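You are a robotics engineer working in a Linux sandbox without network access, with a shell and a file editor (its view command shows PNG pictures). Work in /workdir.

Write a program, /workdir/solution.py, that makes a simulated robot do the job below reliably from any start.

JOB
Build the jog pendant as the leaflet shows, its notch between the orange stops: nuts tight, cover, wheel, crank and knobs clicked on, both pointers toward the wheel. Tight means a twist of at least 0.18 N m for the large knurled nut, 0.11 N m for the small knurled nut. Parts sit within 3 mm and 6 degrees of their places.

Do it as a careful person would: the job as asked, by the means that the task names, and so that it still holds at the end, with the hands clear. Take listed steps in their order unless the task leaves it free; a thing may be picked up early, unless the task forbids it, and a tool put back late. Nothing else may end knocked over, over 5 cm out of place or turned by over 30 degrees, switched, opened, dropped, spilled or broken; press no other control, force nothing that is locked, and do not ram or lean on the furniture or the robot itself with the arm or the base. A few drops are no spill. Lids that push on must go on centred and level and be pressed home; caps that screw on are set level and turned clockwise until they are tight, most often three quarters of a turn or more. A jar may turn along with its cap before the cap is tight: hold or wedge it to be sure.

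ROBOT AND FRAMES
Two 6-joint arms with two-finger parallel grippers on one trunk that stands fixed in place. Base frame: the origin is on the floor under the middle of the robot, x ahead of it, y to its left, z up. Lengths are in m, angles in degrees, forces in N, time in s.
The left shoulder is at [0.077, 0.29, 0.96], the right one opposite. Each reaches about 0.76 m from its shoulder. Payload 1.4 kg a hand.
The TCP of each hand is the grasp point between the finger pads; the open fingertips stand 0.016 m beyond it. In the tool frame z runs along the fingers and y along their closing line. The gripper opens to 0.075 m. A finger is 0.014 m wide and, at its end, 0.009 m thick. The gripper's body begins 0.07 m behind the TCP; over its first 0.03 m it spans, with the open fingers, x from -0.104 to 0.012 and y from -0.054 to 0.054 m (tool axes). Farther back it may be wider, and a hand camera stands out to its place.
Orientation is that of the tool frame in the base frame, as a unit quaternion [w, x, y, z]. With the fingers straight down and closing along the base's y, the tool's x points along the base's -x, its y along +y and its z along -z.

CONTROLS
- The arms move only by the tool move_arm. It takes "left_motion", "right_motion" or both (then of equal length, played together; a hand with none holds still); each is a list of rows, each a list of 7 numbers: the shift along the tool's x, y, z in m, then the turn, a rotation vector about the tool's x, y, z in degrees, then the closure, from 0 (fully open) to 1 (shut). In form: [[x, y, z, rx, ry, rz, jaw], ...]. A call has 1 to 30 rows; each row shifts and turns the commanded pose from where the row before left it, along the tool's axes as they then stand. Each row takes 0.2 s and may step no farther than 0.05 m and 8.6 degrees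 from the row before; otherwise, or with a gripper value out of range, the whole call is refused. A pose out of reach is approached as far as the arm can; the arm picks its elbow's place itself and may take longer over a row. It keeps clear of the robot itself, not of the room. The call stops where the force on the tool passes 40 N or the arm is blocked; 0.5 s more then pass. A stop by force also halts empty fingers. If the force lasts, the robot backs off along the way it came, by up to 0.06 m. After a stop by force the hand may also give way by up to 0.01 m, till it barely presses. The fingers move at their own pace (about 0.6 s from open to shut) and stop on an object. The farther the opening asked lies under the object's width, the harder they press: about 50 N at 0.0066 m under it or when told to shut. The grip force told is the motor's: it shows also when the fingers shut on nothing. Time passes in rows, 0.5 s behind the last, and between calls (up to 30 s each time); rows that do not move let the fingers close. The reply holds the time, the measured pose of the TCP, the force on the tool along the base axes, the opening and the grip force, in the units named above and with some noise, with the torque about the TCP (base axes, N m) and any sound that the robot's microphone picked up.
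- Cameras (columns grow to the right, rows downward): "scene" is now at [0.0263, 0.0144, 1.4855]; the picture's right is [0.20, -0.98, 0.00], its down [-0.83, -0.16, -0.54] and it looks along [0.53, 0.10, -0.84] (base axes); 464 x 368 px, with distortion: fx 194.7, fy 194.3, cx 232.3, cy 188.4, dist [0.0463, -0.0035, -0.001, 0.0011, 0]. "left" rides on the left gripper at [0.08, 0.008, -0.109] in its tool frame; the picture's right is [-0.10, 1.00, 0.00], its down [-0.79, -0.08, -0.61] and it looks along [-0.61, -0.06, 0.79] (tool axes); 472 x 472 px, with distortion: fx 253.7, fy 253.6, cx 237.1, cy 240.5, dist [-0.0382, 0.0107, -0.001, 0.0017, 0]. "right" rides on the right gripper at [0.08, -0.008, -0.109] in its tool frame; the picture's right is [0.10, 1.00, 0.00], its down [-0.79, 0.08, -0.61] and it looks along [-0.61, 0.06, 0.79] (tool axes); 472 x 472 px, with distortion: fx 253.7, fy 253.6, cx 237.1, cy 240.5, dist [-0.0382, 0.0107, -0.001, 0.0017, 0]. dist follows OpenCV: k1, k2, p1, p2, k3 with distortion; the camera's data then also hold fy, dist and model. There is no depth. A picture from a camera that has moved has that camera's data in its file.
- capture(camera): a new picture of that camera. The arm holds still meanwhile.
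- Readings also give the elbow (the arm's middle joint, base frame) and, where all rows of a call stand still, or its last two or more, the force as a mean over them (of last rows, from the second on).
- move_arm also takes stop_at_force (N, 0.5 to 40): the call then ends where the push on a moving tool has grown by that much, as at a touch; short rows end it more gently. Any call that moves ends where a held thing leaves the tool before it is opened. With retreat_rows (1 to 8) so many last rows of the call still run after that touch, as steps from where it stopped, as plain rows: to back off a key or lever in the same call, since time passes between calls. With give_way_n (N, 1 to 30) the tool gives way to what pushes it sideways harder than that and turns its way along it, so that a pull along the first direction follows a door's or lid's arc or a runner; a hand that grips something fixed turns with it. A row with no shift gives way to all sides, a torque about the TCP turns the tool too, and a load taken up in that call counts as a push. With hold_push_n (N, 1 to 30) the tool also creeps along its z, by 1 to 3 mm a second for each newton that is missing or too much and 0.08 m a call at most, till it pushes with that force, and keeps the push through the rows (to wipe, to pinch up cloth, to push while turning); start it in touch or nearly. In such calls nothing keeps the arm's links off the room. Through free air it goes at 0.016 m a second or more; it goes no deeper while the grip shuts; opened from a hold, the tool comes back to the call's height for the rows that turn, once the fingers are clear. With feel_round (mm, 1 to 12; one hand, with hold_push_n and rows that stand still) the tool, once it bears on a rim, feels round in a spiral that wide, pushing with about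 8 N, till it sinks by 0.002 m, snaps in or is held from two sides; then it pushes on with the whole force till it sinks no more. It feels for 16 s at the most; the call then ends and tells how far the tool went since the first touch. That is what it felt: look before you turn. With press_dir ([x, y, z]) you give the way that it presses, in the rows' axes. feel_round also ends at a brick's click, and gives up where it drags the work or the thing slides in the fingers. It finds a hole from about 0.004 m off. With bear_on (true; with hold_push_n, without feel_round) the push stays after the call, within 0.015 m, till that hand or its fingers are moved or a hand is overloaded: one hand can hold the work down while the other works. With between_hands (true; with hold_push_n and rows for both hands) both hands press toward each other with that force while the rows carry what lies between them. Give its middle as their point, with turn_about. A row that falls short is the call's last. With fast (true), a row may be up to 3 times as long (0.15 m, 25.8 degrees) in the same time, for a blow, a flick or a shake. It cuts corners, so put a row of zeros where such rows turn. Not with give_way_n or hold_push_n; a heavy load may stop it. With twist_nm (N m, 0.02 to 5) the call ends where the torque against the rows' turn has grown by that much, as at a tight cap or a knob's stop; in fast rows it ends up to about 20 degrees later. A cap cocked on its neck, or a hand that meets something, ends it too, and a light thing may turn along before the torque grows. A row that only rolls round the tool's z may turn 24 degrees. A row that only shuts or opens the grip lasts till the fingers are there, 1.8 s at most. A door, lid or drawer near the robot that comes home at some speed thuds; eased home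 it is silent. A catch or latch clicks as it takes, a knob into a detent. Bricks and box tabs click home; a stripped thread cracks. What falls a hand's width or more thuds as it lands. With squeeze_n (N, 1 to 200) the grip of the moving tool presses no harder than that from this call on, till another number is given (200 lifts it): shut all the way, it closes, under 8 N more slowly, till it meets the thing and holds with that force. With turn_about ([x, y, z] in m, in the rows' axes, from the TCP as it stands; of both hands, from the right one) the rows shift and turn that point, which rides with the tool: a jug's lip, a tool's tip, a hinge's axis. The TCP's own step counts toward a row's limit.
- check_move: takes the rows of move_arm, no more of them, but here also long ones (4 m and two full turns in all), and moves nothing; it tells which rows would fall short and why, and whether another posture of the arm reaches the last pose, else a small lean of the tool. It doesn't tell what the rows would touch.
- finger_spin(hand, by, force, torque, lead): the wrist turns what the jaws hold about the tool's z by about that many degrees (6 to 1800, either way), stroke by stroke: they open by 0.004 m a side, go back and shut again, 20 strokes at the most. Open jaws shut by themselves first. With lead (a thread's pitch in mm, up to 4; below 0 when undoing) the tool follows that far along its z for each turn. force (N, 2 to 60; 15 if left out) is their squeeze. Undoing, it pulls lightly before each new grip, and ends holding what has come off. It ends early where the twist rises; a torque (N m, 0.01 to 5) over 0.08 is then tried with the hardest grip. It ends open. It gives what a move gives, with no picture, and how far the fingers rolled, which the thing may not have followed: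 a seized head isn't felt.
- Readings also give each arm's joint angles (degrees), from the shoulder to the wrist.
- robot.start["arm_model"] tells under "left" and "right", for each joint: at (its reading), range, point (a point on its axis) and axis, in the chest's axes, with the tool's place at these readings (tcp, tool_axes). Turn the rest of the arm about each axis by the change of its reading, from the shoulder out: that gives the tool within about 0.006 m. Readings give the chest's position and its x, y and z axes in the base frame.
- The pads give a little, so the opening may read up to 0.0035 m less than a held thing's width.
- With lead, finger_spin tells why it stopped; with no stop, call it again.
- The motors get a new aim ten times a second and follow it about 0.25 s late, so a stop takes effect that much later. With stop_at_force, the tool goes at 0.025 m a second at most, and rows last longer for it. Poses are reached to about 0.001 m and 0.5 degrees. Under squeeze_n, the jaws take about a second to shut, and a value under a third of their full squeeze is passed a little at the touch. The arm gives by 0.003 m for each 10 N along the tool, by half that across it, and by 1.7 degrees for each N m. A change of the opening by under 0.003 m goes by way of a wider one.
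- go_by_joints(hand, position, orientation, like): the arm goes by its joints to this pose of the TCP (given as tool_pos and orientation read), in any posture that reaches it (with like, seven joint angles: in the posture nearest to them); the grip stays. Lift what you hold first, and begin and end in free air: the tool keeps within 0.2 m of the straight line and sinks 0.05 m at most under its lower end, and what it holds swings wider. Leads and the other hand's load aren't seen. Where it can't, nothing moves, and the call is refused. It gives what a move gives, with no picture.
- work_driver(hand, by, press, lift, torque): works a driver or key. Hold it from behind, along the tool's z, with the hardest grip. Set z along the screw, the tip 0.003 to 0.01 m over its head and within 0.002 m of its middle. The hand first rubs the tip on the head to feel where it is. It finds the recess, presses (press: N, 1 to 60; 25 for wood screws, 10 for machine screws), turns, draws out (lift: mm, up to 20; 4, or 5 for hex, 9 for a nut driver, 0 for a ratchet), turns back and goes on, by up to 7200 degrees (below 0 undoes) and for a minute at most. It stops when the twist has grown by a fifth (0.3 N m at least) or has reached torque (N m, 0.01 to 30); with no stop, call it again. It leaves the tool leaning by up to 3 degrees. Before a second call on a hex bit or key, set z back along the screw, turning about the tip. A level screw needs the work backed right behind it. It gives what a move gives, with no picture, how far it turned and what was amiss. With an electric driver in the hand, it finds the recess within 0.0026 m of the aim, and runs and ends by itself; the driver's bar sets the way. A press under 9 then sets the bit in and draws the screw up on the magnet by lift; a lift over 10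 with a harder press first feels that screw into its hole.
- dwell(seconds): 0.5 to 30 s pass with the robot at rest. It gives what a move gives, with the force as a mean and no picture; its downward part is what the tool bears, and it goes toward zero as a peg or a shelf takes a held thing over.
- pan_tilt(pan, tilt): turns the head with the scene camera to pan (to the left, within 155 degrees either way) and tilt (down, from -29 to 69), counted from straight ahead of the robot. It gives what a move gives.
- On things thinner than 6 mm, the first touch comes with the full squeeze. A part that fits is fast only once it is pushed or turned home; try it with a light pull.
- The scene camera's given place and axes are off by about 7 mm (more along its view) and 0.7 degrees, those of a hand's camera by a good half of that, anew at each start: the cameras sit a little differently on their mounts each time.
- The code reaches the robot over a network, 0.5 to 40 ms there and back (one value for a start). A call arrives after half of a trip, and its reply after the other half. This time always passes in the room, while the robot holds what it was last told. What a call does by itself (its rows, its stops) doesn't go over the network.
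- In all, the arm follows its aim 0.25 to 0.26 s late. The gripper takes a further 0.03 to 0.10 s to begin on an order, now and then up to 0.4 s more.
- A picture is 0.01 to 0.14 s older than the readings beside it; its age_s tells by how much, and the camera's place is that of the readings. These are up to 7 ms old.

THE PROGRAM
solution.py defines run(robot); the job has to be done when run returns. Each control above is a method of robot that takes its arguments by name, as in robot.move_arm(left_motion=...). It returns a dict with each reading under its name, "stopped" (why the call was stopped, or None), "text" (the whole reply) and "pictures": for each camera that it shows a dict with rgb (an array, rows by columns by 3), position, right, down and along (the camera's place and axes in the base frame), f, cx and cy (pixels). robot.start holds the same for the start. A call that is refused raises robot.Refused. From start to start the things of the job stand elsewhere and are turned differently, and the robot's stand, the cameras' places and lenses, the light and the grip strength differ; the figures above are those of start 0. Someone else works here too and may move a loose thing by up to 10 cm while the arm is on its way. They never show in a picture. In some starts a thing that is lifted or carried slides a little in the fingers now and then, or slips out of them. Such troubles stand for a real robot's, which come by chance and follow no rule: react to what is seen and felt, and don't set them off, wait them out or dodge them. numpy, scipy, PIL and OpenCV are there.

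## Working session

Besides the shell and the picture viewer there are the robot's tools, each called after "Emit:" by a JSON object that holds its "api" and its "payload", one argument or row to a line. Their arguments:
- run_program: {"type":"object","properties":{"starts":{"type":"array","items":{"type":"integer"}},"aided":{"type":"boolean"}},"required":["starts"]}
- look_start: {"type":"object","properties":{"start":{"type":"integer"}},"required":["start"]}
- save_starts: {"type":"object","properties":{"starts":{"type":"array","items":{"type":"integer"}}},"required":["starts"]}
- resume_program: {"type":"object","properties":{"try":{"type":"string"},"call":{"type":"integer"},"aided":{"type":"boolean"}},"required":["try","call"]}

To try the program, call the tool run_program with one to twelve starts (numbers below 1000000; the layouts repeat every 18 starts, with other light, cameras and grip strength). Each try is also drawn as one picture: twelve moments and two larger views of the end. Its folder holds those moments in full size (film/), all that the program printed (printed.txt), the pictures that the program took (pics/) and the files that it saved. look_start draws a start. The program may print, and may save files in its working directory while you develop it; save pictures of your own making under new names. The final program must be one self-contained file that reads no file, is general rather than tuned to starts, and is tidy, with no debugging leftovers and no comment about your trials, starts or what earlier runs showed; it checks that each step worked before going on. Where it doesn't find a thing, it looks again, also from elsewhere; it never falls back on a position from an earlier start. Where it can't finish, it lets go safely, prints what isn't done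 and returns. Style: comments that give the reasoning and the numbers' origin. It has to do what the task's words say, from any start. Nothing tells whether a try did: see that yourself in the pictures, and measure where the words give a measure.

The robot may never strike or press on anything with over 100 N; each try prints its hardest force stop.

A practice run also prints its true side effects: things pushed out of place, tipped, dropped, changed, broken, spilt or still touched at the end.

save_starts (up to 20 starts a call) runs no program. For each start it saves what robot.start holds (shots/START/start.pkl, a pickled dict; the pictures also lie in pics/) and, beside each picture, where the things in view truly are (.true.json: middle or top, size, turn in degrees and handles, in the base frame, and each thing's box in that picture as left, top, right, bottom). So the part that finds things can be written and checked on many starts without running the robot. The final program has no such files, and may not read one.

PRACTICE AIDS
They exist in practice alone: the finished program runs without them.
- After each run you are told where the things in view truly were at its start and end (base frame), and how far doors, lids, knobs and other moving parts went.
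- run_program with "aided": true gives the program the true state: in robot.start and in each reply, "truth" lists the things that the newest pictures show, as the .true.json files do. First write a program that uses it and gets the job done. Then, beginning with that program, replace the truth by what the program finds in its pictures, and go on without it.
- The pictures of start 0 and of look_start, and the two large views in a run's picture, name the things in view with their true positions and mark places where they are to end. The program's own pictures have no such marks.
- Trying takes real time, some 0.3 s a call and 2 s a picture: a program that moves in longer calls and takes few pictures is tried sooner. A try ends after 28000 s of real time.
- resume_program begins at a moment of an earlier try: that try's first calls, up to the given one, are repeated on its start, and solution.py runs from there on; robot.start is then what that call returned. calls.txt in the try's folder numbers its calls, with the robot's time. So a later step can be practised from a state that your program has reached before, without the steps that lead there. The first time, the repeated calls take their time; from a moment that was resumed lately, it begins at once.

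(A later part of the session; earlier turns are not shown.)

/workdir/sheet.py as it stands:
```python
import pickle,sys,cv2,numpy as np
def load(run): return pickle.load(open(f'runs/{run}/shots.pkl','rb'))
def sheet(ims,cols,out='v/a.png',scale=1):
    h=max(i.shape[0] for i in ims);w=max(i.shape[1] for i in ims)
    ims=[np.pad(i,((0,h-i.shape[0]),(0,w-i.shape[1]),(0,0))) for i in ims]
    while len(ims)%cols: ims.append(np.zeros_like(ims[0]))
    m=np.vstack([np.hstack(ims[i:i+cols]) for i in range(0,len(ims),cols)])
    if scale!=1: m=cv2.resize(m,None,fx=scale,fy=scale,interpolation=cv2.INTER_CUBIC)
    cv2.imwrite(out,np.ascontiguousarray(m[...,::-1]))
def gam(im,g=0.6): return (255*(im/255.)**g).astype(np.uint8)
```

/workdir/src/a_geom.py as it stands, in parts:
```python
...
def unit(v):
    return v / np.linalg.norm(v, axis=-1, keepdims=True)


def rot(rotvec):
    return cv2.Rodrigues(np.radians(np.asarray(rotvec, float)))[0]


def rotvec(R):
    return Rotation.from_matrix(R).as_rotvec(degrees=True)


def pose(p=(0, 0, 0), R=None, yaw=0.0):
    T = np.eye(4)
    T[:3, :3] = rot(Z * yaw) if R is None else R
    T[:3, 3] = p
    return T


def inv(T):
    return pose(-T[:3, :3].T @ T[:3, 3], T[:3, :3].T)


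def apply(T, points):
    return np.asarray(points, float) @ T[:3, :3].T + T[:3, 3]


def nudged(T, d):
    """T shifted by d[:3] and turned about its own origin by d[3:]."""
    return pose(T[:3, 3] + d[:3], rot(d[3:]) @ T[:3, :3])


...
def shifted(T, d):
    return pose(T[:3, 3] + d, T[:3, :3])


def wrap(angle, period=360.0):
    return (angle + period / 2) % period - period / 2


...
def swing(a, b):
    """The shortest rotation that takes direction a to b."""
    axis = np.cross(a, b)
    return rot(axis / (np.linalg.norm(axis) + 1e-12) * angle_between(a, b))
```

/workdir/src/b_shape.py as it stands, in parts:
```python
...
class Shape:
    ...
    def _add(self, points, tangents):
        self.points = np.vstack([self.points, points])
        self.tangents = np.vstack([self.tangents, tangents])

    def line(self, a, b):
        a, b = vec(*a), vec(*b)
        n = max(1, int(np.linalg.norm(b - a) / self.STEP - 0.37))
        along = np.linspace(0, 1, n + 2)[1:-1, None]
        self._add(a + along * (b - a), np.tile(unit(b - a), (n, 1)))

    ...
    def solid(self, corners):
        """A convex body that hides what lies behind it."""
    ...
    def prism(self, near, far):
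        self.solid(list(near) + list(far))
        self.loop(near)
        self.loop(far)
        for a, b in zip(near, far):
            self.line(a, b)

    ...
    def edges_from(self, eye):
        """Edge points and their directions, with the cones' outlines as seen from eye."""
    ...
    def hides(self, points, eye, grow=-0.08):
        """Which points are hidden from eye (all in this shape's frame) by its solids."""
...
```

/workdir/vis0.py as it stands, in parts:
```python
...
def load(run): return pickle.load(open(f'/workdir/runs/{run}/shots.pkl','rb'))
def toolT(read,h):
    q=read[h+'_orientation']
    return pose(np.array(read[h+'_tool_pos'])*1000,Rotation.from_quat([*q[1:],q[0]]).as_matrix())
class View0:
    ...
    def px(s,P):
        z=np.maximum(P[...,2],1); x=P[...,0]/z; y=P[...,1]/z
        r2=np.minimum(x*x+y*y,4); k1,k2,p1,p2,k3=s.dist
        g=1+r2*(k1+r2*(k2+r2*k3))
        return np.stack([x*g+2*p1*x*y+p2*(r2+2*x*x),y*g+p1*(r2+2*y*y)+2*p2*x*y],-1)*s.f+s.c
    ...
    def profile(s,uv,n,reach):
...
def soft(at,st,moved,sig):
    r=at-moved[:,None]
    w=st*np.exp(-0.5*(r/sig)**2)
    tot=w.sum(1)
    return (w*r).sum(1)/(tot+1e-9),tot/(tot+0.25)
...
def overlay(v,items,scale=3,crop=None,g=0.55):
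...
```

View /workdir/v/a.png

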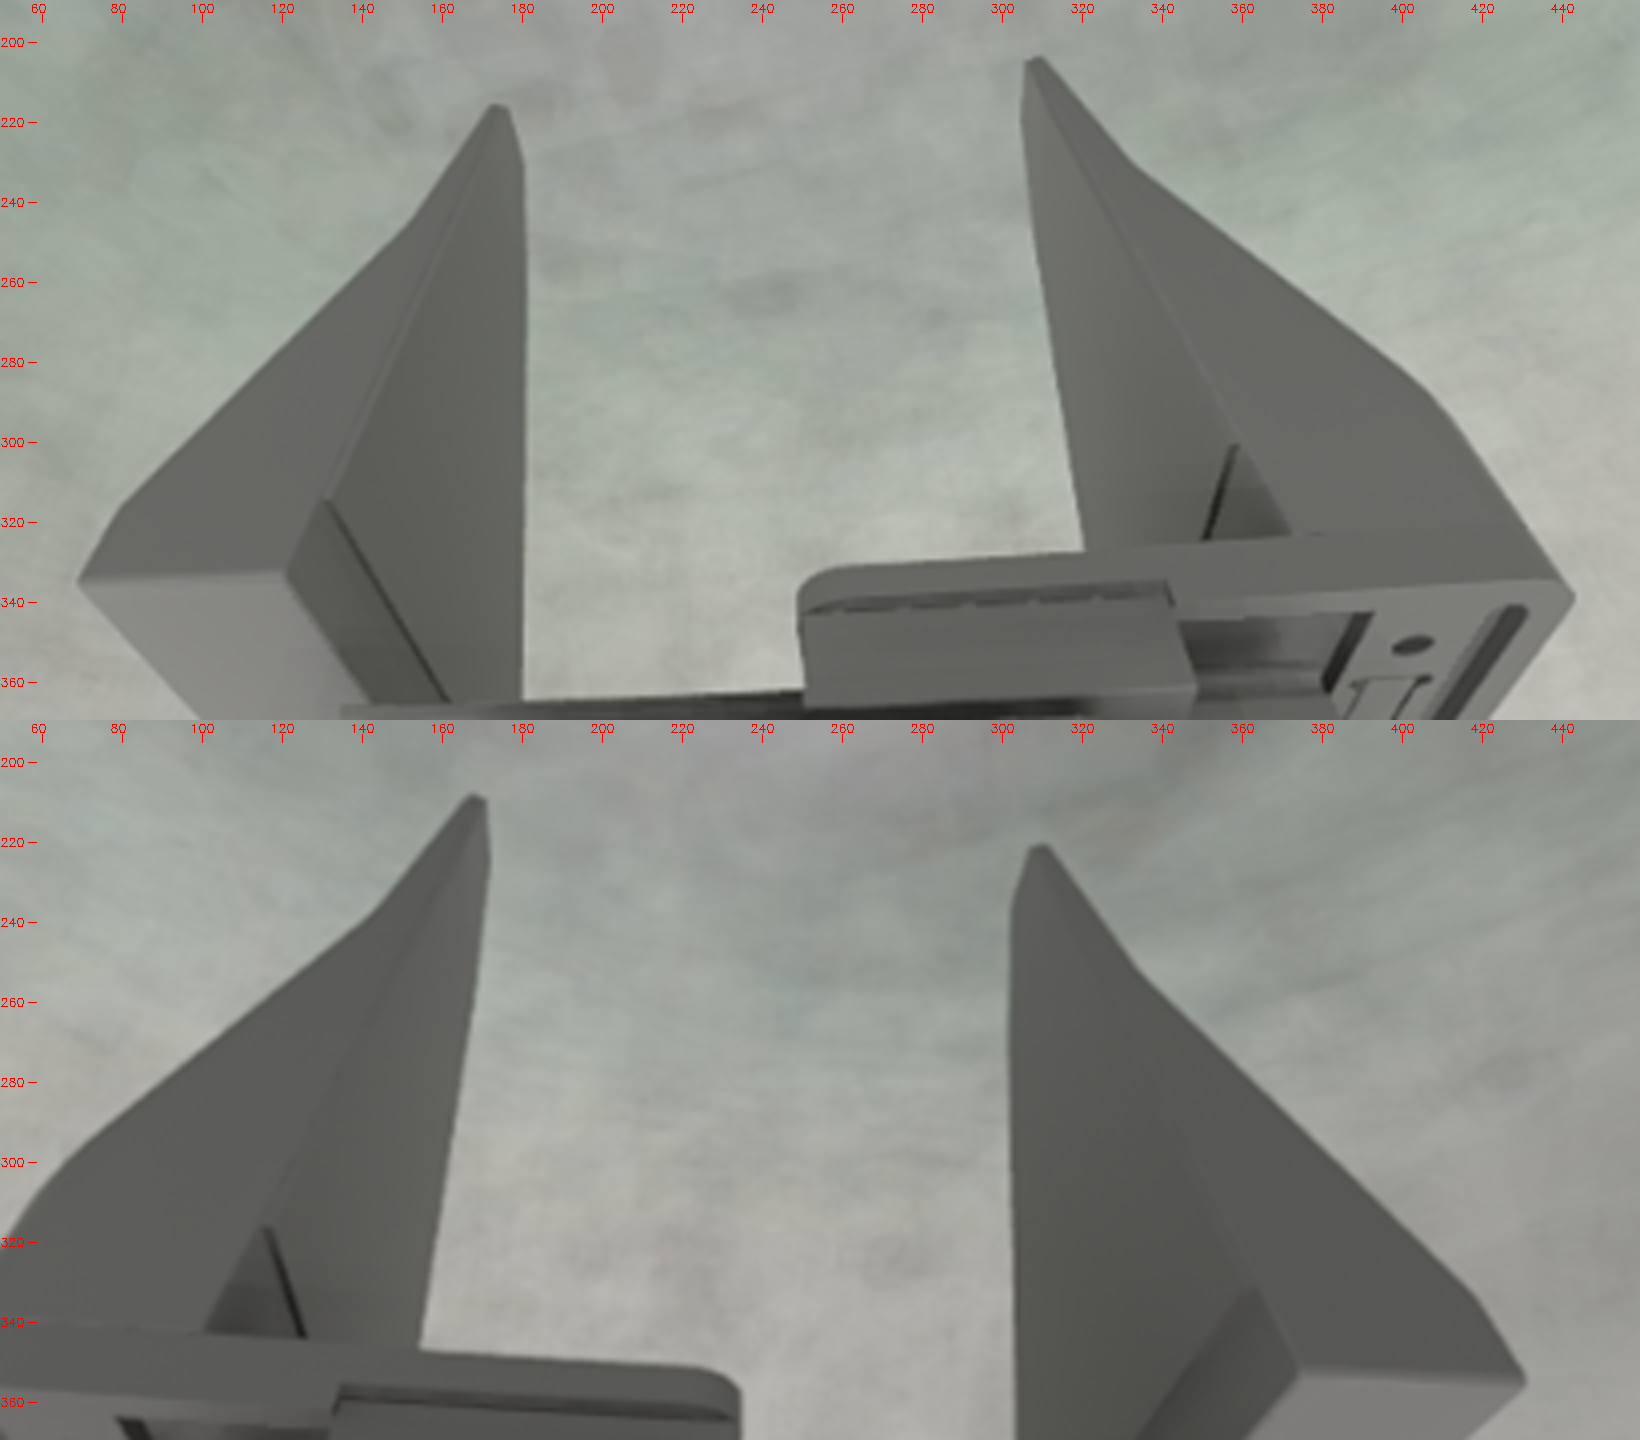

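```bash
cd /workdir; cat > m_finger.py <<'EOF'
from vis0 import *
from scipy.optimize import least_squares
np.set_printoptions(precision=2,suppress=True,linewidth=190)
par=dict(w0=2,w1=5,z1=9,w2=9,z2=-8,w3=15,t0=2,wa=7,ta=5,za=0,wb=14,tb=14,y0=0,y3=0,ya=0)
def chain(p):
    far=[(-p['w0'],p['y0'],16),(-p['w1'],p['y0'],p['z1']),(-p['w2'],p['ya'],p['z2']),(-p['w3'],p['y3'],-40)]
    near=[(p['w0'],p['y0']+p['t0'],16),(p['wa'],p['ta'],p['za']),(p['wb'],p['tb'],-28)]
    return far,near
def pts(p,opening):
    far,near=chain(p);P=[];D=[]
    segs=list(zip(far,far[1:]))+list(zip(near,near[1:]))+[((p['w0'],p['y0'],16),(p['w0'],p['y0']+p['t0'],16))]
    for s in(-1,1):
        for (a,b),n in zip(segs,(5,10,10,10,16,1)):
            a=np.array(a,float);b=np.array(b,float)
            for t in np.linspace(0,1,n+2)[1:-1]:
                P.append((a+t*(b-a)+[0,opening/2,0])*[1,s,1]);D.append(unit(b-a)*[1,s,1])
    return np.array(P),np.array(D)
G=[]
for run in('008_start0','008_start5','008_start10'):
    D=load(run)
    for h in('left','right'):
        Ms=np.array([inv(toolT(s['read'],h))@View0(s['pic']).T for s in D['shots'] if s['hand']==h])
        M=pose(Ms[:,:3,3].mean(0),Rotation.from_matrix(Ms[:,:3,:3]).mean().as_matrix())
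        s0=[s for s in D['shots'] if s['hand']==h]
        print(run,h,M[:3,3],Ms[:,:3,3].std(0),rotvec(M[:3,:3]),s0[0]['pic']['f'],s0[0]['pic']['cx'],s0[0]['pic']['cy'])
        V=[(View0(s['pic']),s['read'][h+'_opening']*1000) for s in s0 if s['tag']=='jaw' and s['read'][h+'_opening']>0.01]
        pic=dict(s0[0]['pic']); pic['rgb']=np.mean([s['pic']['rgb'] for s in s0 if s['tag']=='cal'],0)
        V.append((View0(pic),np.mean([s['read'][h+'_opening']*1000 for s in s0 if s['tag']=='cal'])))
        G.append((M,V))
keys=list(par); x=np.r_[[par[k] for k in keys],np.zeros(6*len(G))]; x0=x.copy(); K=len(keys)
for it,reach in enumerate((12,10,8,6,4,3,2,2,2)):
    p=dict(zip(keys,x)); data=[]
    for g,(M,V) in enumerate(G):
        T=inv(nudged(M,x[K+6*g:K+6*g+6]))
        for v,op in V:
            P,Dd=pts(p,op); uv=v.px(apply(T,P)); t=unit(v.px(apply(T,P+0.1*Dd))-uv); n=np.c_[-t[:,1],t[:,0]]
            at,st=v.profile(uv,n,reach); r,w=soft(at,st**3,np.zeros(len(uv)),reach/2)
            data.append((g,v,op,uv+n*r[:,None],n,w))
    def res(x):
        p=dict(zip(keys,x));r=[];P0=pts(p,0)[0];sg=np.r_[-np.ones(len(P0)//2),np.ones(len(P0)//2)]
        for g,v,op,u,n,w in data:
            T=inv(nudged(G[g][0],x[K+6*g:K+6*g+6]))
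            r.append(((v.px(apply(T,P0+np.outer(sg,[0,op/2,0])))-u)*n).sum(1)*np.sqrt(w))
        return np.r_[np.concatenate(r)/0.3,(x-x0)[:K]/5,(x[K:].reshape(-1,6)/[2.5,2.5,2.5,.25,.25,.25]).ravel()]
    x=least_squares(res,x,loss='soft_l1',max_nfev=8).x
print(np.median(np.abs(res(x)))*0.3*1.48,{k:round(a,2) for k,a in zip(keys,x)}); print(x[K:].reshape(-1,6))
ims=[]
for g in(0,3):
    v,op=G[g][1][2]; T=inv(nudged(G[g][0],x[K+6*g:K+6*g+6]))
    s=Shape(); s._add(*pts(dict(zip(keys,x)),op)); ims.append(overlay(v,[(s,T)],4,crop=8))
sheet(ims,2)
pickle.dump(x[K:].reshape(-1,6),open('mounts.pkl','wb'))
EOF
python3 m_finger.py
```

```text
008_start0 left [  80.05    7.44 -109.52] [0.91 0.7  0.73] [-28.43 -31.36  91.77] 253.7 237.1 240.5
008_start0 right [  80.21   -7.34 -109.98] [0.75 0.84 0.8 ] [-30.59 -27.7   81.1 ] 253.7 237.1 240.5
008_start5 left [  79.67    7.97 -109.73] [1.08 0.82 1.08] [-28.44 -31.36  91.78] 253.7 237.1 240.5
008_start5 right [  80.09   -8.14 -110.03] [0.75 0.69 0.95] [-30.57 -27.74  81.09] 253.7 237.1 240.5
008_start10 left [  79.94    7.76 -109.43] [0.93 0.81 0.94] [-28.43 -31.35  91.79] 253.7 237.1 240.5
008_start10 right [  79.95   -7.66 -109.95] [0.95 1.15 0.7 ] [-30.57 -27.65  81.1 ] 253.7 237.1 240.5
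0.12682420051690646 {'w0': np.float64(4.5), 'w1': np.float64(17.34), 'z1': np.float64(1.47), 'w2': np.float64(14.93), 'z2': np.float64(4.08), 'w3': np.float64(55.26), 't0': np.float64(-0.06), 'wa': np.float64(5.87), 'ta': np.float64(-1.99), 'za': np.float64(33.08), 'wb': np.float64(5.39), 'tb': np.float64(11.85), 'y0': np.float64(0.04), 'y3': np.float64(2.61), 'ya': np.float64(-0.15)}
[[ 0.7  -0.85 -2.39  0.16  0.09  0.3 ]
 [ 0.39  5.02  4.85  0.18 -0.21 -0.14]
 [-2.33 -0.61  4.69 -0.14 -0.04 -0.31]
 [-1.3  -0.93  6.53 -0.05 -0.03 -0.13]
 [-3.55 -1.82  1.51  0.09 -0.04 -0.21]
 [-1.79 -1.22 -2.61 -0.03  0.11 -0.06]]
```

View /workdir/v/a.png

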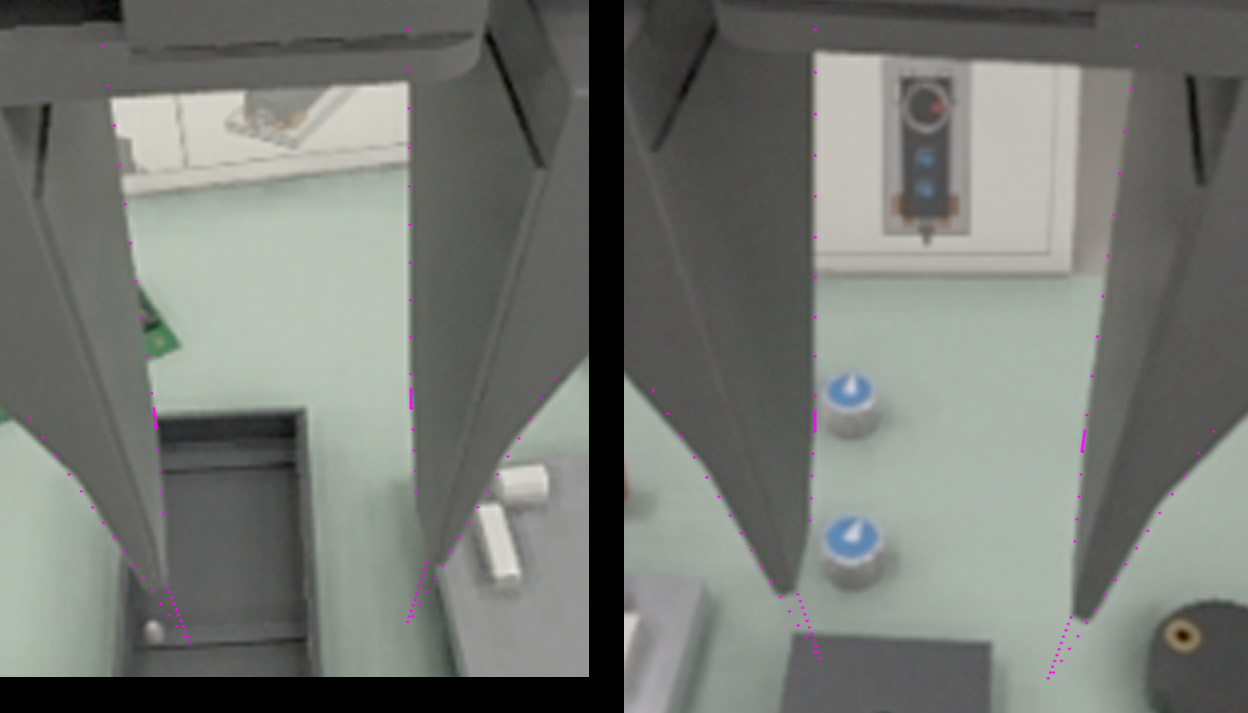

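```bash
cd /workdir; python3 - <<'EOF'
from vis0 import *
from scipy.optimize import least_squares
np.set_printoptions(precision=2,suppress=True,linewidth=190)
D=load('008_start0'); v=View0(D['shots'][1]['pic'])
M=pose([80,8,-109],rot([-28.43,-31.36,91.77]))
def pair(p): return np.array([[p[0],-37.5-p[1],p[2]],[p[0],37.5+p[1],p[2]]])
tips=np.array([(174.3,215.5),(308.7,203.6)])
x=least_squares(lambda x:(v.px(apply(inv(shifted(M,x)),pair((1.5,1,16))))-tips).ravel(),np.zeros(3)).x; print(x)
T=inv(shifted(M,x))
for u in([(180.5,231),(305,219)],[(181,262),(308,250)],[(180.5,340),(320.5,327)],[(131,314),(359,300)]):
    print(least_squares(lambda p:(v.px(apply(T,pair((p[0],0,p[1]))))-u).ravel(),np.zeros(2)).x)
for u in([(153,244),(332,230.5)],[(100,297),(392,278)]):
    for t in(2,4,6,10,14,18): print(t,least_squares(lambda p:(v.px(apply(T,pair((p[0],t,p[1]))))-u).ravel(),np.zeros(2)).x,end=' ')
    print()
import pickle
for s in range(18):
    d=pickle.load(open(f'shots/{s}/start.pkl','rb')); print([(p['f'],p['cx'],p['cy'],p['rgb'].shape[0]) for p in d['pictures'].values()][:2],d['chest position'],end='')
    if s>3: break
EOF
```

```text
[-4.26 -2.58  0.05]
[-9.67 16.73]
[-22.35   3.01]
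[-45.81 -33.14]
[  8.17 -57.2 ]
2 [  8.96 -20.21] 4 [  5.6  -15.75] 6 [  2.24 -11.28] 10 [-4.5  -2.33] 14 [-11.25   6.65] 18 [-18.02  15.64] 
2 [ 24.43 -63.38] 4 [ 21.84 -61.07] 6 [ 19.24 -58.76] 10 [ 14.04 -54.14] 14 [  8.83 -49.5 ] 18 [  3.61 -44.86] 
[(194.7, 232.3, 188.4, 368), (253.7, 237.1, 240.5, 472)] [-0.0005, 0.0005, 0.9595][(193.3, 232.3, 188.4, 368), (253.7, 237.1, 240.5, 472)] [0.0005, 0.0003, 0.9602][(225.0, 232.3, 188.4, 368), (253.7, 237.1, 240.5, 472)] [0.0001, 0.0007, 0.9602][(182.2, 232.3, 188.4, 368), (253.7, 237.1, 240.5, 472)] [0.0005, 0.0001, 0.9603][(174.7, 232.3, 188.4, 368), (253.7, 237.1, 240.5, 472)] [-0.001, -0.0005, 0.9605]
```

```bash
cd /workdir; python3 - <<'EOF'
s=open('m_finger.py').read()
a=s.index('par=dict(');b=s.index('def pts')
s=s[:a]+'''par=dict(w0=7,w2=17,w3=41,t0=2,wa=8,ta=5,za=-14,wb=12,tb=14,y0=0,y3=0,ya=0)
def chain(p):
    far=[(p['w0'],p['y0'],16),(-p['w0'],p['y0'],16),(-p['w2'],p['ya'],3),(-p['w3'],p['y3'],-25)]
    near=[(p['w0'],p['y0']+p['t0'],16),(p['wa'],p['ta'],p['za']),(p['wb'],p['tb'],-45)]
    return far,near
'''+s[b:]
s=s.replace("(5,10,10,10,16,1)","(6,10,10,10,16,1)").replace("[((p['w0'],p['y0'],16),(p['w0'],p['y0']+p['t0'],16))]","[((p['w0'],p['y0'],16),(p['w0'],p['y0']+p['t0'],16))]")
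s=s.replace("x0=x.copy(); K=len(keys)","x0=x.copy(); K=len(keys); x[K:]=pickle.load(open('mounts.pkl','rb')).ravel()*np.tile([1,1,0.3,0,0,0],6)")
s=s.replace("(x-x0)[:K]/5","(x-x0)[:K]/np.r_[0.3,3*np.ones(K-1)]").replace("(12,10,8,6,4,3,2,2,2)","(8,6,6,4,4,3,2,2,2)").replace("pickle.dump(x[K:]","pickle.dump(x[K:]").replace("open('mounts.pkl','wb')","open('mounts2.pkl','wb')").replace("round(a,2)","round(float(a),2)")
open('m_finger.py','w').write(s)
EOF
python3 m_finger.py | tail -7
```

```text
0.10612173879564077 {'w0': 5.42, 'w2': 16.95, 'w3': 42.33, 't0': 2.76, 'wa': 5.68, 'ta': 7.54, 'za': -11.27, 'wb': 5.85, 'tb': 21.53, 'y0': 0.1, 'y3': 1.72, 'ya': 0.04}
[[ 0.86 -1.27 -1.36  0.09  0.01  0.16]
 [ 0.25  4.94  5.57  0.15 -0.12 -0.16]
 [-2.46 -0.72  5.51 -0.19  0.04 -0.32]
 [-1.43 -1.13  7.29 -0.05  0.06 -0.22]
 [-3.09 -2.15  2.68  0.01 -0.21 -0.33]
 [-1.95 -1.09 -2.06 -0.01  0.25 -0.01]]
```

View /workdir/v/a.png

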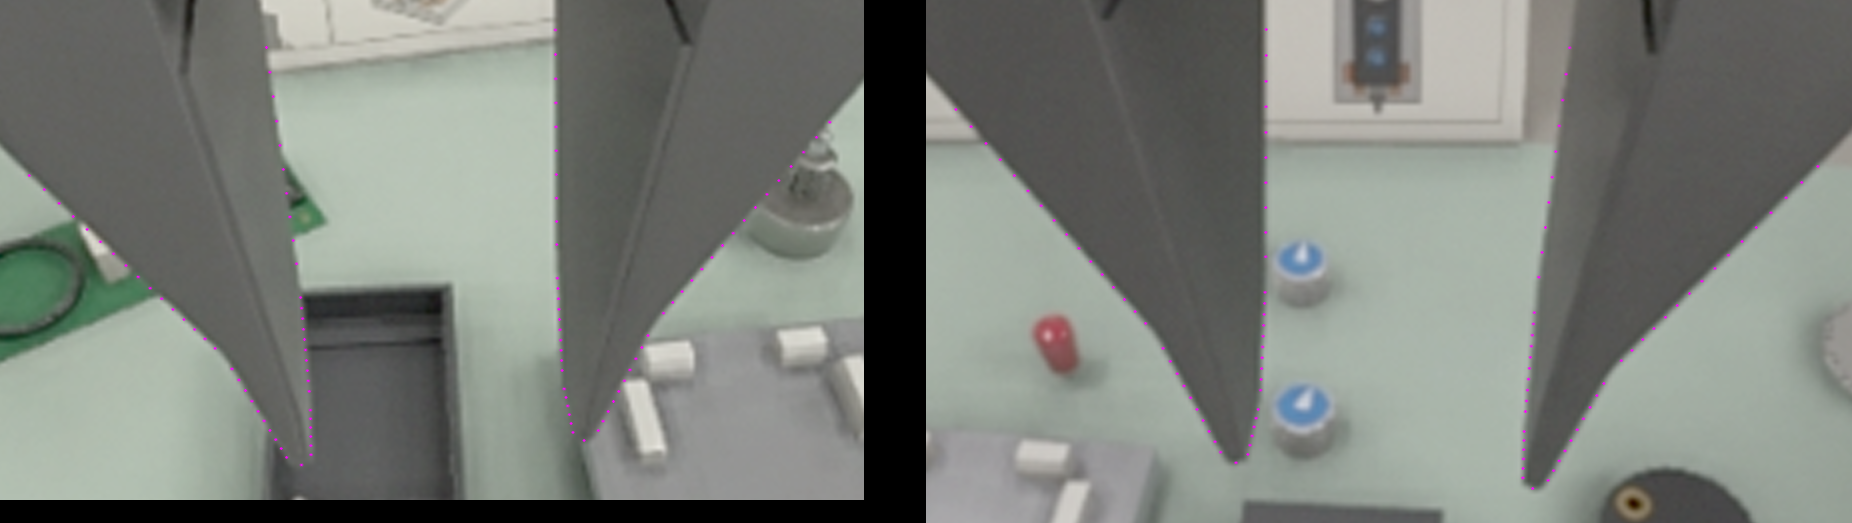

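```bash
cd /workdir; df -h . /tmp | tail -2
cat > src/d_view.py <<'EOF'

# ---------------------------------------------------------------------------
# Pictures, and fitting shapes to their edges.
# ---------------------------------------------------------------------------

class View:
    """A picture with the best known pose of its camera."""

    def __init__(self, picture, cam=None):
        self.f = vec(picture["f"], picture.get("fy", picture["f"]))
        self.centre = vec(picture["cx"], picture["cy"])
        self.dist = vec(*picture.get("dist", [0] * 5))
        axes = np.column_stack([picture[k] for k in ("right", "down", "along")])
        self.told = pose(1000 * vec(*picture["position"]), Rotation.from_matrix(axes).as_matrix())
        self.cam = self.told if cam is None else cam
        self.image = cv2.GaussianBlur(picture["rgb"].astype(np.float32), (0, 0), 0.6)
        self.size = vec(*self.image.shape[1::-1])
        self.gripper = []     # (shape, pose in the camera's frame) of what rides with the camera
        self.maps = {}

    def pixels(self, points):
        p = (points - self.cam[:3, 3]) @ self.cam[:3, :3]
        depth = np.maximum(p[..., 2], 1.0)
        x, y = p[..., 0] / depth, p[..., 1] / depth
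        r2 = np.minimum(x * x + y * y, 4.0)
        k1, k2, p1, p2, k3 = self.dist
        gain = 1 + r2 * (k1 + r2 * (k2 + r2 * k3))
        return self.centre + self.f * np.stack([x * gain + 2 * p1 * x * y + p2 * (r2 + 2 * x * x),
                                                y * gain + 2 * p2 * x * y + p1 * (r2 + 2 * y * y)], -1)

    def rays(self, pixels):
        xy = ((np.asarray(pixels, float) - self.centre) / self.f).reshape(-1, 1, 2)
        xy = cv2.undistortPoints(xy, np.eye(3), self.dist)[:, 0]
        return unit(np.c_[xy, np.ones(len(xy))]) @ self.cam[:3, :3].T

    def on_plane(self, pixels, z):
        rays = self.rays(pixels)
        return self.cam[:3, 3] + rays * (z - self.cam[2, 3]) / np.minimum(rays[:, 2:], -1e-3)

    def sees(self, points, bodies=(), own=(), gripper=True):
        """Which points are in the picture and hidden neither by the bodies nor by their own shape."""
        uv = self.pixels(points)
        seen = ((uv > 3) & (uv < self.size - 4)).all(axis=1)
        # Other bodies are grown a little, since an edge next to their outline is blurred into it.
        screens = [(s, T, -0.08) for s, T in own] + [(s, T, -0.25) for s, T in bodies]
        screens += [(s, self.cam @ T, 0.8) for s, T in self.gripper if gripper]
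        for shape, T, grow in screens:
            back = inv(T)
            seen[seen] = ~shape.hides(apply(back, points[seen]), apply(back, self.cam[:3, 3]), grow)
        return seen

    def edges(self, own, bodies=(), gripper=True):
        """The visible edge points of the (shape, pose) pairs in own, their pixels and normals."""
        points, tangents = [], []
        for shape, T in own:
            p, t = shape.edges_from(apply(inv(T), self.cam[:3, 3]))
            points.append(apply(T, p))
            tangents.append(t @ T[:3, :3].T)
        points, tangents = np.vstack(points), np.vstack(tangents)
        side_on = np.linalg.norm(np.cross(tangents, unit(points - self.cam[:3, 3])), axis=1) > 0.2
        keep = side_on & self.sees(points, bodies, own, gripper)
        points, tangents = points[keep], tangents[keep]
        uv = self.pixels(points)
        along = unit(self.pixels(points + 0.1 * tangents) - uv + 1e-12)
        return points, uv, along[:, ::-1] * (-1, 1)

    def sample(self, image, uv):
        uv = np.asarray(uv, np.float32)
        return cv2.remap(image, uv[..., 0], uv[..., 1], cv2.INTER_LINEAR, borderMode=cv2.BORDER_REPLICATE)

    def steps(self, uv, normals, reach):
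        """Where the picture has a step along each normal, and how distinct it is (0 to 1)."""
        offsets = np.arange(-reach - 1, reach + 1.01, 0.5)
        across = uv[:, None] + offsets[None, :, None] * normals[:, None]
        along = (normals[:, ::-1] * (1, -1))[:, None]
        profile = sum(self.sample(self.image, across + k * along) for k in (-1.2, 0, 1.2)) / 3
        slope = np.linalg.norm(profile[:, 2:] - profile[:, :-2], axis=2)
        a, b, c = slope[:, :-2], slope[:, 1:-1], slope[:, 2:]
        peak = (b >= a) & (b > c)
        at = offsets[2:-2] + 0.25 * peak * (a - c) / np.minimum(a - 2 * b + c, -1e-6)
        return at, peak * distinctness(b, profile[:, 2:-2].mean(axis=2))


def distinctness(slope, level):
    """Relative contrast, saturating, so that faint edges on black count and glints do not dominate."""
    contrast = np.maximum(slope - 1.2, 0) / (level + 25)     # 1.2 grey levels a pixel is grain
    return contrast / (contrast + 0.08)


def spread(*sd, axes=None):
    """The information matrix of a pose with these standard deviations along and about the axes."""
    R = np.kron(np.eye(2), np.eye(3) if axes is None else axes[:3, :3])
    return R @ np.diag(1 / np.square(sd)) @ R.T


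class Fit:
    """A fitted pose T, the share of its edges that were found, and the picture's information on it."""

    def __init__(self, T, support=0.0, count=0, information=np.zeros((6, 6))):
        self.T, self.support, self.count, self.information = T, support, count, information


def fit_edges(views, members, T, prior, bodies=(), reach=6.0, mean=None, gripper=True):
    """Move the rigid group of (shape, pose in the group) from T until its edges lie on the pictures'.

    Each edge point is drawn to the steps near it, within a range that shrinks from reach to a pixel.
    The prior (an information matrix) ties the pose to mean, which is T unless given.
    """
    mean = T if mean is None else mean
    for search in [reach / 2 ** k for k in range(4) if reach / 2 ** k > 3] + [3.0]:
        tracks = []
        for view in views:
            points, uv, normals = view.edges([(s, T @ M) for s, M in members], bodies, gripper)
            if len(points) >= 6:
                pull = np.column_stack([((view.pixels(points + 0.01 * e) - uv) * normals).sum(1) / 0.01
                                        for e in (X, Y, Z)])
                tracks.append((view, apply(inv(T), points), uv, normals, pull,
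                               *view.steps(uv, normals, search)))
        if not tracks:
            return Fit(T)
        for sigma in np.geomspace(search / 2, max(0.7, search / 4), 5):
            H, g, found = np.zeros((6, 6)), np.zeros(6), []
            for view, local, uv, normals, pull, at, strength in tracks:
                points = apply(T, local)
                off = at - ((view.pixels(points) - uv) * normals).sum(1)[:, None]
                share = strength * np.exp(-0.5 * (off / sigma) ** 2)
                total = share.sum(1)
                weight = total / (total + 0.25)
                J = np.c_[pull, np.radians(np.cross(points - T[:3, 3], pull))]
                H += (J.T * weight) @ J
                g += J.T @ (weight * (share * off).sum(1) / (total + 1e-9))
                found.append(weight)
            T = nudged(T, np.linalg.solve(H + prior, g - prior @ gap(T, mean)))
    found = np.concatenate(found)
    return Fit(T, found.mean(), len(found), H)


def edge_maps(view):
    """For each of eight directions, how distinct an edge runs within about a pixel."""
    if "edges" not in view.maps:
        gx, gy = (cv2.Sobel(view.image, cv2.CV_32F, *d) / 8 for d in ((1, 0), (0, 1)))
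        xx, xy, yy = (gx * gx).sum(2), (gx * gy).sum(2), (gy * gy).sum(2)
        strength = distinctness(np.sqrt(xx + yy), view.image.mean(axis=2))
        maps = []
        for angle in np.arange(8) * np.pi / 8:
            c, s = float(np.cos(angle)), float(np.sin(angle))
            aligned = (c * c * xx + 2 * c * s * xy + s * s * yy) / (xx + yy + 1e-6)
            maps.append(cv2.blur(cv2.dilate(strength * aligned ** 4, np.ones((2, 2), np.uint8)), (2, 2), anchor=(0, 0)))
        view.maps["edges"] = np.array(maps)
    return view.maps["edges"]


def slide(layers, which, uv, reach, step):
    """The mean of layers[which] at the pixels uv, for every shift of them within reach."""
    shifts = np.arange(-reach, reach + 1, step)
    at = np.round(uv).astype(int)
    rows = np.clip(at[:, 1, None] + shifts, 0, layers.shape[1] - 1)
    columns = np.clip(at[:, 0, None] + shifts, 0, layers.shape[2] - 1)
    return layers[which[:, None, None], rows[:, :, None], columns[:, None, :]].mean(axis=0), shifts


def edge_scores(view, uv, normals, reach, step):
    every = max(1, len(uv) // 150)
    directions = np.round(np.arctan2(normals[:, 1], normals[:, 0]) / (np.pi / 8)).astype(int) % 8
    return slide(edge_maps(view), directions[::every], uv[::every], reach, step)


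def best_shift(view, members, poses, reach, gripper=True):
    """Of the poses, each swung round the camera by up to reach pixels, the one on the most edges."""
    best = (0.0, poses[0])
    for T in poses:
        _, uv, normals = view.edges([(s, T @ M) for s, M in members], gripper=gripper)
        if len(uv) >= 10:
            scores, shifts = edge_scores(view, uv, normals, reach, 1 if reach < 15 else 2)
            row, column = np.unravel_index(scores.argmax(), scores.shape)
            if scores[row, column] > best[0]:
                middle = uv.mean(axis=0)
                R, eye = swing(*view.rays([middle, middle + shifts[[column, row]]])), view.cam[:3, 3]
                best = (scores[row, column], pose(eye - R @ eye, R) @ T)
    return best[1]

EOF
cat > src/e_arm.py <<'EOF'

# ---------------------------------------------------------------------------
# The arms.
# ---------------------------------------------------------------------------

DOWN = np.diag([-1.0, 1.0, -1.0])     # fingers straight down, closing along the base's y
FULL_OPENING, TIP = 75.0, 16.0        # from the gripper's data: its span, and the tips beyond the TCP


def hand_pose(p, yaw=0.0, lean=0.0):
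    """A tool pose with the fingers down, turned by yaw, their tips leaning away from the camera."""
    return pose(p, rot(Z * yaw) @ rot(-Y * lean) @ DOWN)


def finger_shape(side):
    """One finger (inner face at y = 0) in the tool's frame, with the edges of its outline."""
    def mirrored(*points):
        return [(x, side * y, z) for x, y, z in points]
    s = Shape()
    inner = mirrored((5.4, 0.1, 16), (-5.4, 0.1, 16), (-16.95, 0, 3), (-42.3, 1.7, -25))
    outer = mirrored((5.4, 0.1, 16), (5.4, 2.85, 16), (5.7, 7.55, -11.3), (5.85, 21.5, -45))
    for chain in (inner, outer):
        for a, b in zip(chain, chain[1:]):
            s.line(a, b)
    s.solid(inner[:3] + outer[1:3] + mirrored((-5.4, 2.85, 16), (5.7, 0, -11.3), (-30, 0.5, -11.3), (-30, 7.5, -11.3)))
    s.solid(mirrored(*[(x, y, z) for z, back, thick in ((-11.3, -30, 7.55), (-70, -83, 32))
                       for x in (5.9, back) for y in (0.5, thick)]))
    return s


FINGERS = {side: finger_shape(side) for side in (-1, 1)}
PALM = Shape()
PALM.box(-104, 13, -75, 75, -140, -58, edges=False)


def fingers_at(opening):
    return [(FINGERS[side], pose(Y * side * opening / 2)) for side in FINGERS]


class Arm:
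    """One arm, commanded in true poses.

    The readings are off by several degrees, which is modelled as an offset for each joint and a shift
    of the arm's foot. Both are fitted to pictures in which the cradle gives the camera's true pose.
    """

    JOINTS = [0, 1, 3, 4, 5, 6]       # the third of the seven readings is a dummy

    def __init__(self, link, side):
        self.link, self.side = link, side
        model, chest = link.state["arm_model"][side], 1000 * vec(*link.state["chest position"])
        self.zero, self.range = (np.array(model[k], float)[self.JOINTS] for k in ("at", "range"))
        self.pivots = 1000 * np.array(model["point"])[self.JOINTS] + chest
        self.axes = unit(np.array(model["axis"], float)[self.JOINTS])
        self.home = pose(1000 * vec(*model["tcp"]) + chest,
                         Rotation.from_matrix(np.array(model["tool_axes"]).T).as_matrix())
        self.errors = np.zeros(9)     # six joint offsets and the foot's shift
        self.sightings = []
        self.mount = inv(self.told()) @ View(link.state["pictures"][side]).told
        self.span = FULL_OPENING      # the opening last asked for

    def read(self, name):
        return self.link.state[f"{self.side}_{name}"]

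    def joints(self):
        return np.array(self.read("joint angles"), float)[self.JOINTS]

    def opening(self):
        return 1000 * self.read("opening")

    def told(self):
        w, x, y, z = self.read("orientation")
        return pose(1000 * vec(*self.read("tool_pos")), Rotation.from_quat([x, y, z, w]).as_matrix())

    def chain(self, q):
        """The tool's pose at these joint angles, and its nudge for a degree of each joint."""
        T, axes, pivots = np.eye(4), [], []
        for axis, pivot, angle in zip(self.axes, self.pivots, q - self.zero):
            axes.append(T[:3, :3] @ axis)
            pivots.append(apply(T, pivot))
            R = rot(axis * angle)
            T = T @ pose(pivot - R @ pivot, R)
        T = T @ self.home
        return T, np.vstack([np.radians(np.cross(axes, T[:3, 3] - pivots)).T, np.transpose(axes)])

    def true_pose(self, q):
        return shifted(self.chain(q + self.errors[:6])[0], self.errors[6:])

    def tool(self):
        return self.true_pose(self.joints())

    def solve(self, T, margin=3.0):
        """The joint readings that put the tool truly at T, or None where that is out of reach."""
        low, high = self.range[:, 0] + margin, self.range[:, 1] - margin
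        low[2] += 8      # a nearly straight elbow sags and answers badly
        out = T[:3, 3] - self.pivots[0]
        q = vec(self.axes[0, 2] * np.degrees(np.arctan2(out[1], out[0])), 45, 70, 50, 90, 0)
        goal, weights = shifted(T, -self.errors[6:]), vec(1, 1, 1, 5, 5, 5)
        for _ in range(40):
            now, J = self.chain(q + self.errors[:6])
            miss, J = gap(goal, now) * weights, J * weights[:, None]
            if np.linalg.norm(miss) < 0.02:
                q[5] = wrap(q[5])
                return q if low[5] <= q[5] <= high[5] else None
            step = np.linalg.solve(J.T @ J + 0.01 * np.eye(6), J.T @ miss)
            q = q + step * min(1.0, 30 / np.abs(step).max())
            q[:5] = np.clip(q[:5], low[:5], high[:5])
        return None

    def learn(self, q, cam):
        """Refit the arm's errors with one more true camera pose."""
        self.sightings.append((q, cam))
        prior = np.diag(1 / vec(1.5, 1, 1, 4, 4, 5, 20, 10, 10) ** 2)
        for _ in range(3):
            H, g = prior.copy(), -prior @ self.errors
            for angles, seen in self.sightings:
                T, J = self.chain(angles + self.errors[:6])
                scale = 1 / vec(1, 1, 1, 0.3, 0.3, 0.3)     # what play in the joints leaves over
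                miss = gap(seen @ inv(self.mount), shifted(T, self.errors[6:])) * scale
                J = np.c_[J, np.eye(6, 3)] * scale[:, None]
                weight = 1 / (1 + miss @ miss / 20) if len(self.sightings) > 3 else 1.0
                H += weight * J.T @ J
                g += weight * J.T @ miss
            self.errors += np.linalg.solve(H, g)

    def look(self):
        view = View(self.link.picture(self.side), self.tool() @ self.mount)
        view.joints = self.joints()
        self.mask(view, self.opening())
        return view

    def mask(self, view, opening):
        view.gripper = [(s, inv(self.mount) @ T) for s, T in fingers_at(opening) + [(PALM, pose())]]

    def send(self, rows, **options):
        """Play the rows; returns why the arm stopped early, or None."""
        for k in range(0, len(rows), 30):
            stopped = self.link.call("move_arm", **{f"{self.side}_motion": rows[k:k + 30]}, **options)["stopped"]
            if stopped:
                return stopped
        return None

    def row(self, step=None):
        step = pose() if step is None else step
        return [float(v) for v in (*step[:3, 3] / 1000, *rotvec(step[:3, :3]), 1 - self.span / FULL_OPENING)]

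    def rows_to(self, poses, pace=35.0):
        """Rows along straight lines through the true poses, turning the way the joints allow."""
        rows, q = [], self.joints()
        for goal in poses:
            target = self.solve(goal, margin=1.0)
            if target is None:
                raise Trouble(f"the {self.side} arm cannot reach {np.round(goal[:3, 3])}")
            a, b = self.chain(q)[0], self.chain(target)[0]
            turns = [self.chain(q + t * (target - q))[0] for t in np.linspace(0, 1, 7)]
            turn = 6 * max(np.linalg.norm(gap(u, v)[3:]) for u, v in zip(turns, turns[1:]))
            count = int(max(np.linalg.norm(b[:3, 3] - a[:3, 3]) / pace, turn / 8.0)) + 1
            last = a
            for t in np.arange(1, count + 1) / count:
                now = pose(a[:3, 3] + t * (b[:3, 3] - a[:3, 3]), self.chain(q + t * (target - q))[0][:3, :3])
                rows.append(self.row(inv(last) @ now))
                last = now
            q = target
        return rows

    def move(self, *poses, pace=35.0, **options):
        return self.send(self.rows_to(poses, pace), **options)

    def jaws(self, span, **options):
        self.span = float(np.clip(span, 0, FULL_OPENING))
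        return self.send([self.row()], **options)


class Link:
    """The robot, with its newest readings."""

    def __init__(self, robot):
        self.robot, self.state = robot, dict(robot.start)

    def call(self, name, **arguments):
        reply = getattr(self.robot, name)(**arguments)
        self.state.update(reply)
        return reply

    def picture(self, camera):
        return self.robot.capture(camera=camera)["pictures"][camera]


class Trouble(Exception):
    """A step cannot be done the way it was tried."""

EOF
cat > src/c_parts.py <<'EOF'

def cradle_shape():
    s = Shape()
    s.box(-94.8, 94.8, -49.95, 49.95, 3, 13.8)
    def section(inner):
        return [(inner, 13.8), (inner + 7.85, 13.8), (inner + 7.85, 23), (inner + 1.7, 23), (inner, 19.8)]
    for sx, sy in itertools.product((-1, 1), repeat=2):
        s.prism(*[[(sx * x, sy * y, z) for x, z in section(78.7)] for y in (14.1, 28)])
        s.prism(*[[(sx * x, sy * y, z) for y, z in section(29.65)] for x in (50, 74)])
    return s


CRADLE = cradle_shape()
EOF
cat > src/z_dev.py <<'EOF'

# ======================= DEV ONLY =======================
import pickle as _pickle, time as _time, traceback as _tb
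class _Rec:
    def __init__(s,robot):
        s._r=robot; s.start=robot.start; s.Refused=robot.Refused; s.log=[('start',{},s._strip(robot.start))]; s.n=0; s.npic=0
    def _strip(s,r):
        r=dict(r)
        if 'pictures' in r: r['pictures']={c:{k:v for k,v in p.items() if k!='rgb'} for c,p in r['pictures'].items()}
        return r
    def __getattr__(s,name):
        def f(**k):
            r=getattr(s._r,name)(**k); s.log.append((name,k,s._strip(r))); s.n+=1
            if name=='capture': s.npic+=1; r['pictures'][k['camera']]['index']=s.npic
            if 'time_s' in r: s.t=r['time_s']
            return r
        return f
    t=0
REC=None; MARKS=[]
def dev_run(robot,main):
    global REC
    REC=_Rec(robot); np.set_printoptions(precision=2,suppress=True,linewidth=200); t0=_time.time(); c0=_time.process_time()
    try: main(REC)
    except Exception: print(_tb.format_exc()[-1200:])
    _pickle.dump(dict(log=REC.log,marks=MARKS),open('rec.pkl','wb'))
    print('real %.0f cpu %.0f'%(_time.time()-t0,_time.process_time()-c0))
EOF
cat > t_collect.py <<'EOF'
def main(robot):
    link=Link(robot); arms={h:Arm(link,h) for h in('left','right')}
    truth=robot.start['truth']
    for h,a in arms.items(): a.move(hand_pose([230,330 if h=='left' else -340,950]))
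    r=robot.capture(camera='scene')
    T={(t['name'],tuple(t['centre'])):t for t in truth+r['truth'] if 'yaw' in t}
    C=pose(CR)
    for h,a in arms.items():
        sg=1 if h=='left' else -1
        a.move(hand_pose(C[:3,3]+[-20,sg*30,160]))
        vs=[]
        for op in(75,40):
            a.jaws(op); v=a.look()
            tool=a.tool()
            T0=best_shift(v,fingers_at(a.opening()),[tool],14,gripper=False)
            f=fit_edges([v],fingers_at(a.opening()),pose(T0[:3,3],tool[:3,:3]),spread(4,4,4,.25,.25,.25),mean=tool,reach=8,gripper=False)
            a.mount=inv(f.T)@v.cam; print(h,f.support,a.mount[:3,3])
        a.jaws(75)
        for d,yaw,lean in [((-20,0,160),0,0),((30,0,110),0,0),((0,0,110),-sg*70,0),((0,0,120),sg*50,5),((70,0,100),0,0),((0,sg*90,150),-sg*30,0),((-20,-sg*30,90),-sg*20,20),((50,0,140),-sg*110,0)]:
            G=hand_pose(C[:3,3]+d,yaw,lean)
            if a.solve(G) is None: print('no',d); continue
            a.move(G); v=a.look(); T0=C
            if len(a.sightings)<2:
                e=v.cam[:3,3]; ax=unit(C[:3,3]-e)
                T0=best_shift(v,[(CRADLE,pose())],[pose(e-rot(ax*k)@e+ax*dd,rot(ax*k))@C for k in range(-9,10,3) for dd in(-8,0,8)],40)
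            f=fit_edges([v],[(CRADLE,pose())],T0,spread(20,20,20,5,5,5),reach=10)
            cam=C@inv(f.T)@v.cam; print(round(f.support,2),gap(cam@inv(a.mount),a.tool()))
            a.learn(v.joints,cam)
        print(a.errors)
        a.move(hand_pose(C[:3,3]+[30,0,70]))
        for d in [(0,0,0)]*2+[(1,0,0)]*4+[(-1,0,0)]*4+[(0,1,0)]*4+[(0,-1,0)]*4+[(0,0,3)]*4+[(0,0,-3)]*4+[(0.3,0,0)]*4+[(0,.3,0)]*4:
            a.send([a.row(pose(d))]); v=a.look()
            f=fit_edges([v],[(CRADLE,pose())],C,spread(20,20,20,.1,.1,.1),reach=6)
            MARKS.append(('step',h,d,a.told(),a.tool(),C@inv(f.T)@v.cam@inv(a.mount),v.told@inv(a.mount),a.joints()))
        for t in T.values():
            c=np.array(t['centre'])*1000
            if t['name'] in('leaflet','handwheel pendant','assembly cradle') or (h=='left')!=(c[1]>CR[1]): continue
            big=max(t['size'])>0.1
            for az,tilt,dist in ([(-70,25,150),(0,25,160),(70,25,150),(-110,0,170),(-30,0,180),(40,0,180),(110,0,170)] if big else [(-70,38,105),(0,38,105),(70,38,105),(-30,5,150),(40,5,150)]):
                if h=='left' and c[1]>CR[1]+220 and az<-35: az=-35;tilt=min(tilt,20)
                R=hand_pose([0,0,0],az-sg*15,tilt)[:3,:3]
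                G=pose(c-dist*R@rot(-Y*20)@Z-R@a.mount[:3,3],R); G[2,3]=max(G[2,3],808)
                if a.solve(G) is None: continue
                now=a.tool()
                ups=[pose([*P[:2,3],850],P[:3,:3]) for P in(now,G)]
                if any(a.solve(u,1.0) is None for u in ups): continue
                a.move(*ups,G); v=a.look()
                MARKS.append(('part',t,REC.npic,v.cam,a.mount,a.opening(),h))
        now=a.tool(); a.move(pose([*now[:2,3],880],now[:3,:3]),hand_pose([230,330 if h=='left' else -340,950]))
def run(robot): dev_run(robot,main)
EOF
(cat src/[a-e]_*.py src/z_dev.py; echo "CR=[400,130,740]"; cat t_collect.py) > solution.py; python3 -c "import solution"
```

```text
/dev/vda        252G  1.7G   80G   3% /
/dev/vda        252G  1.7G   80G   3% /
```

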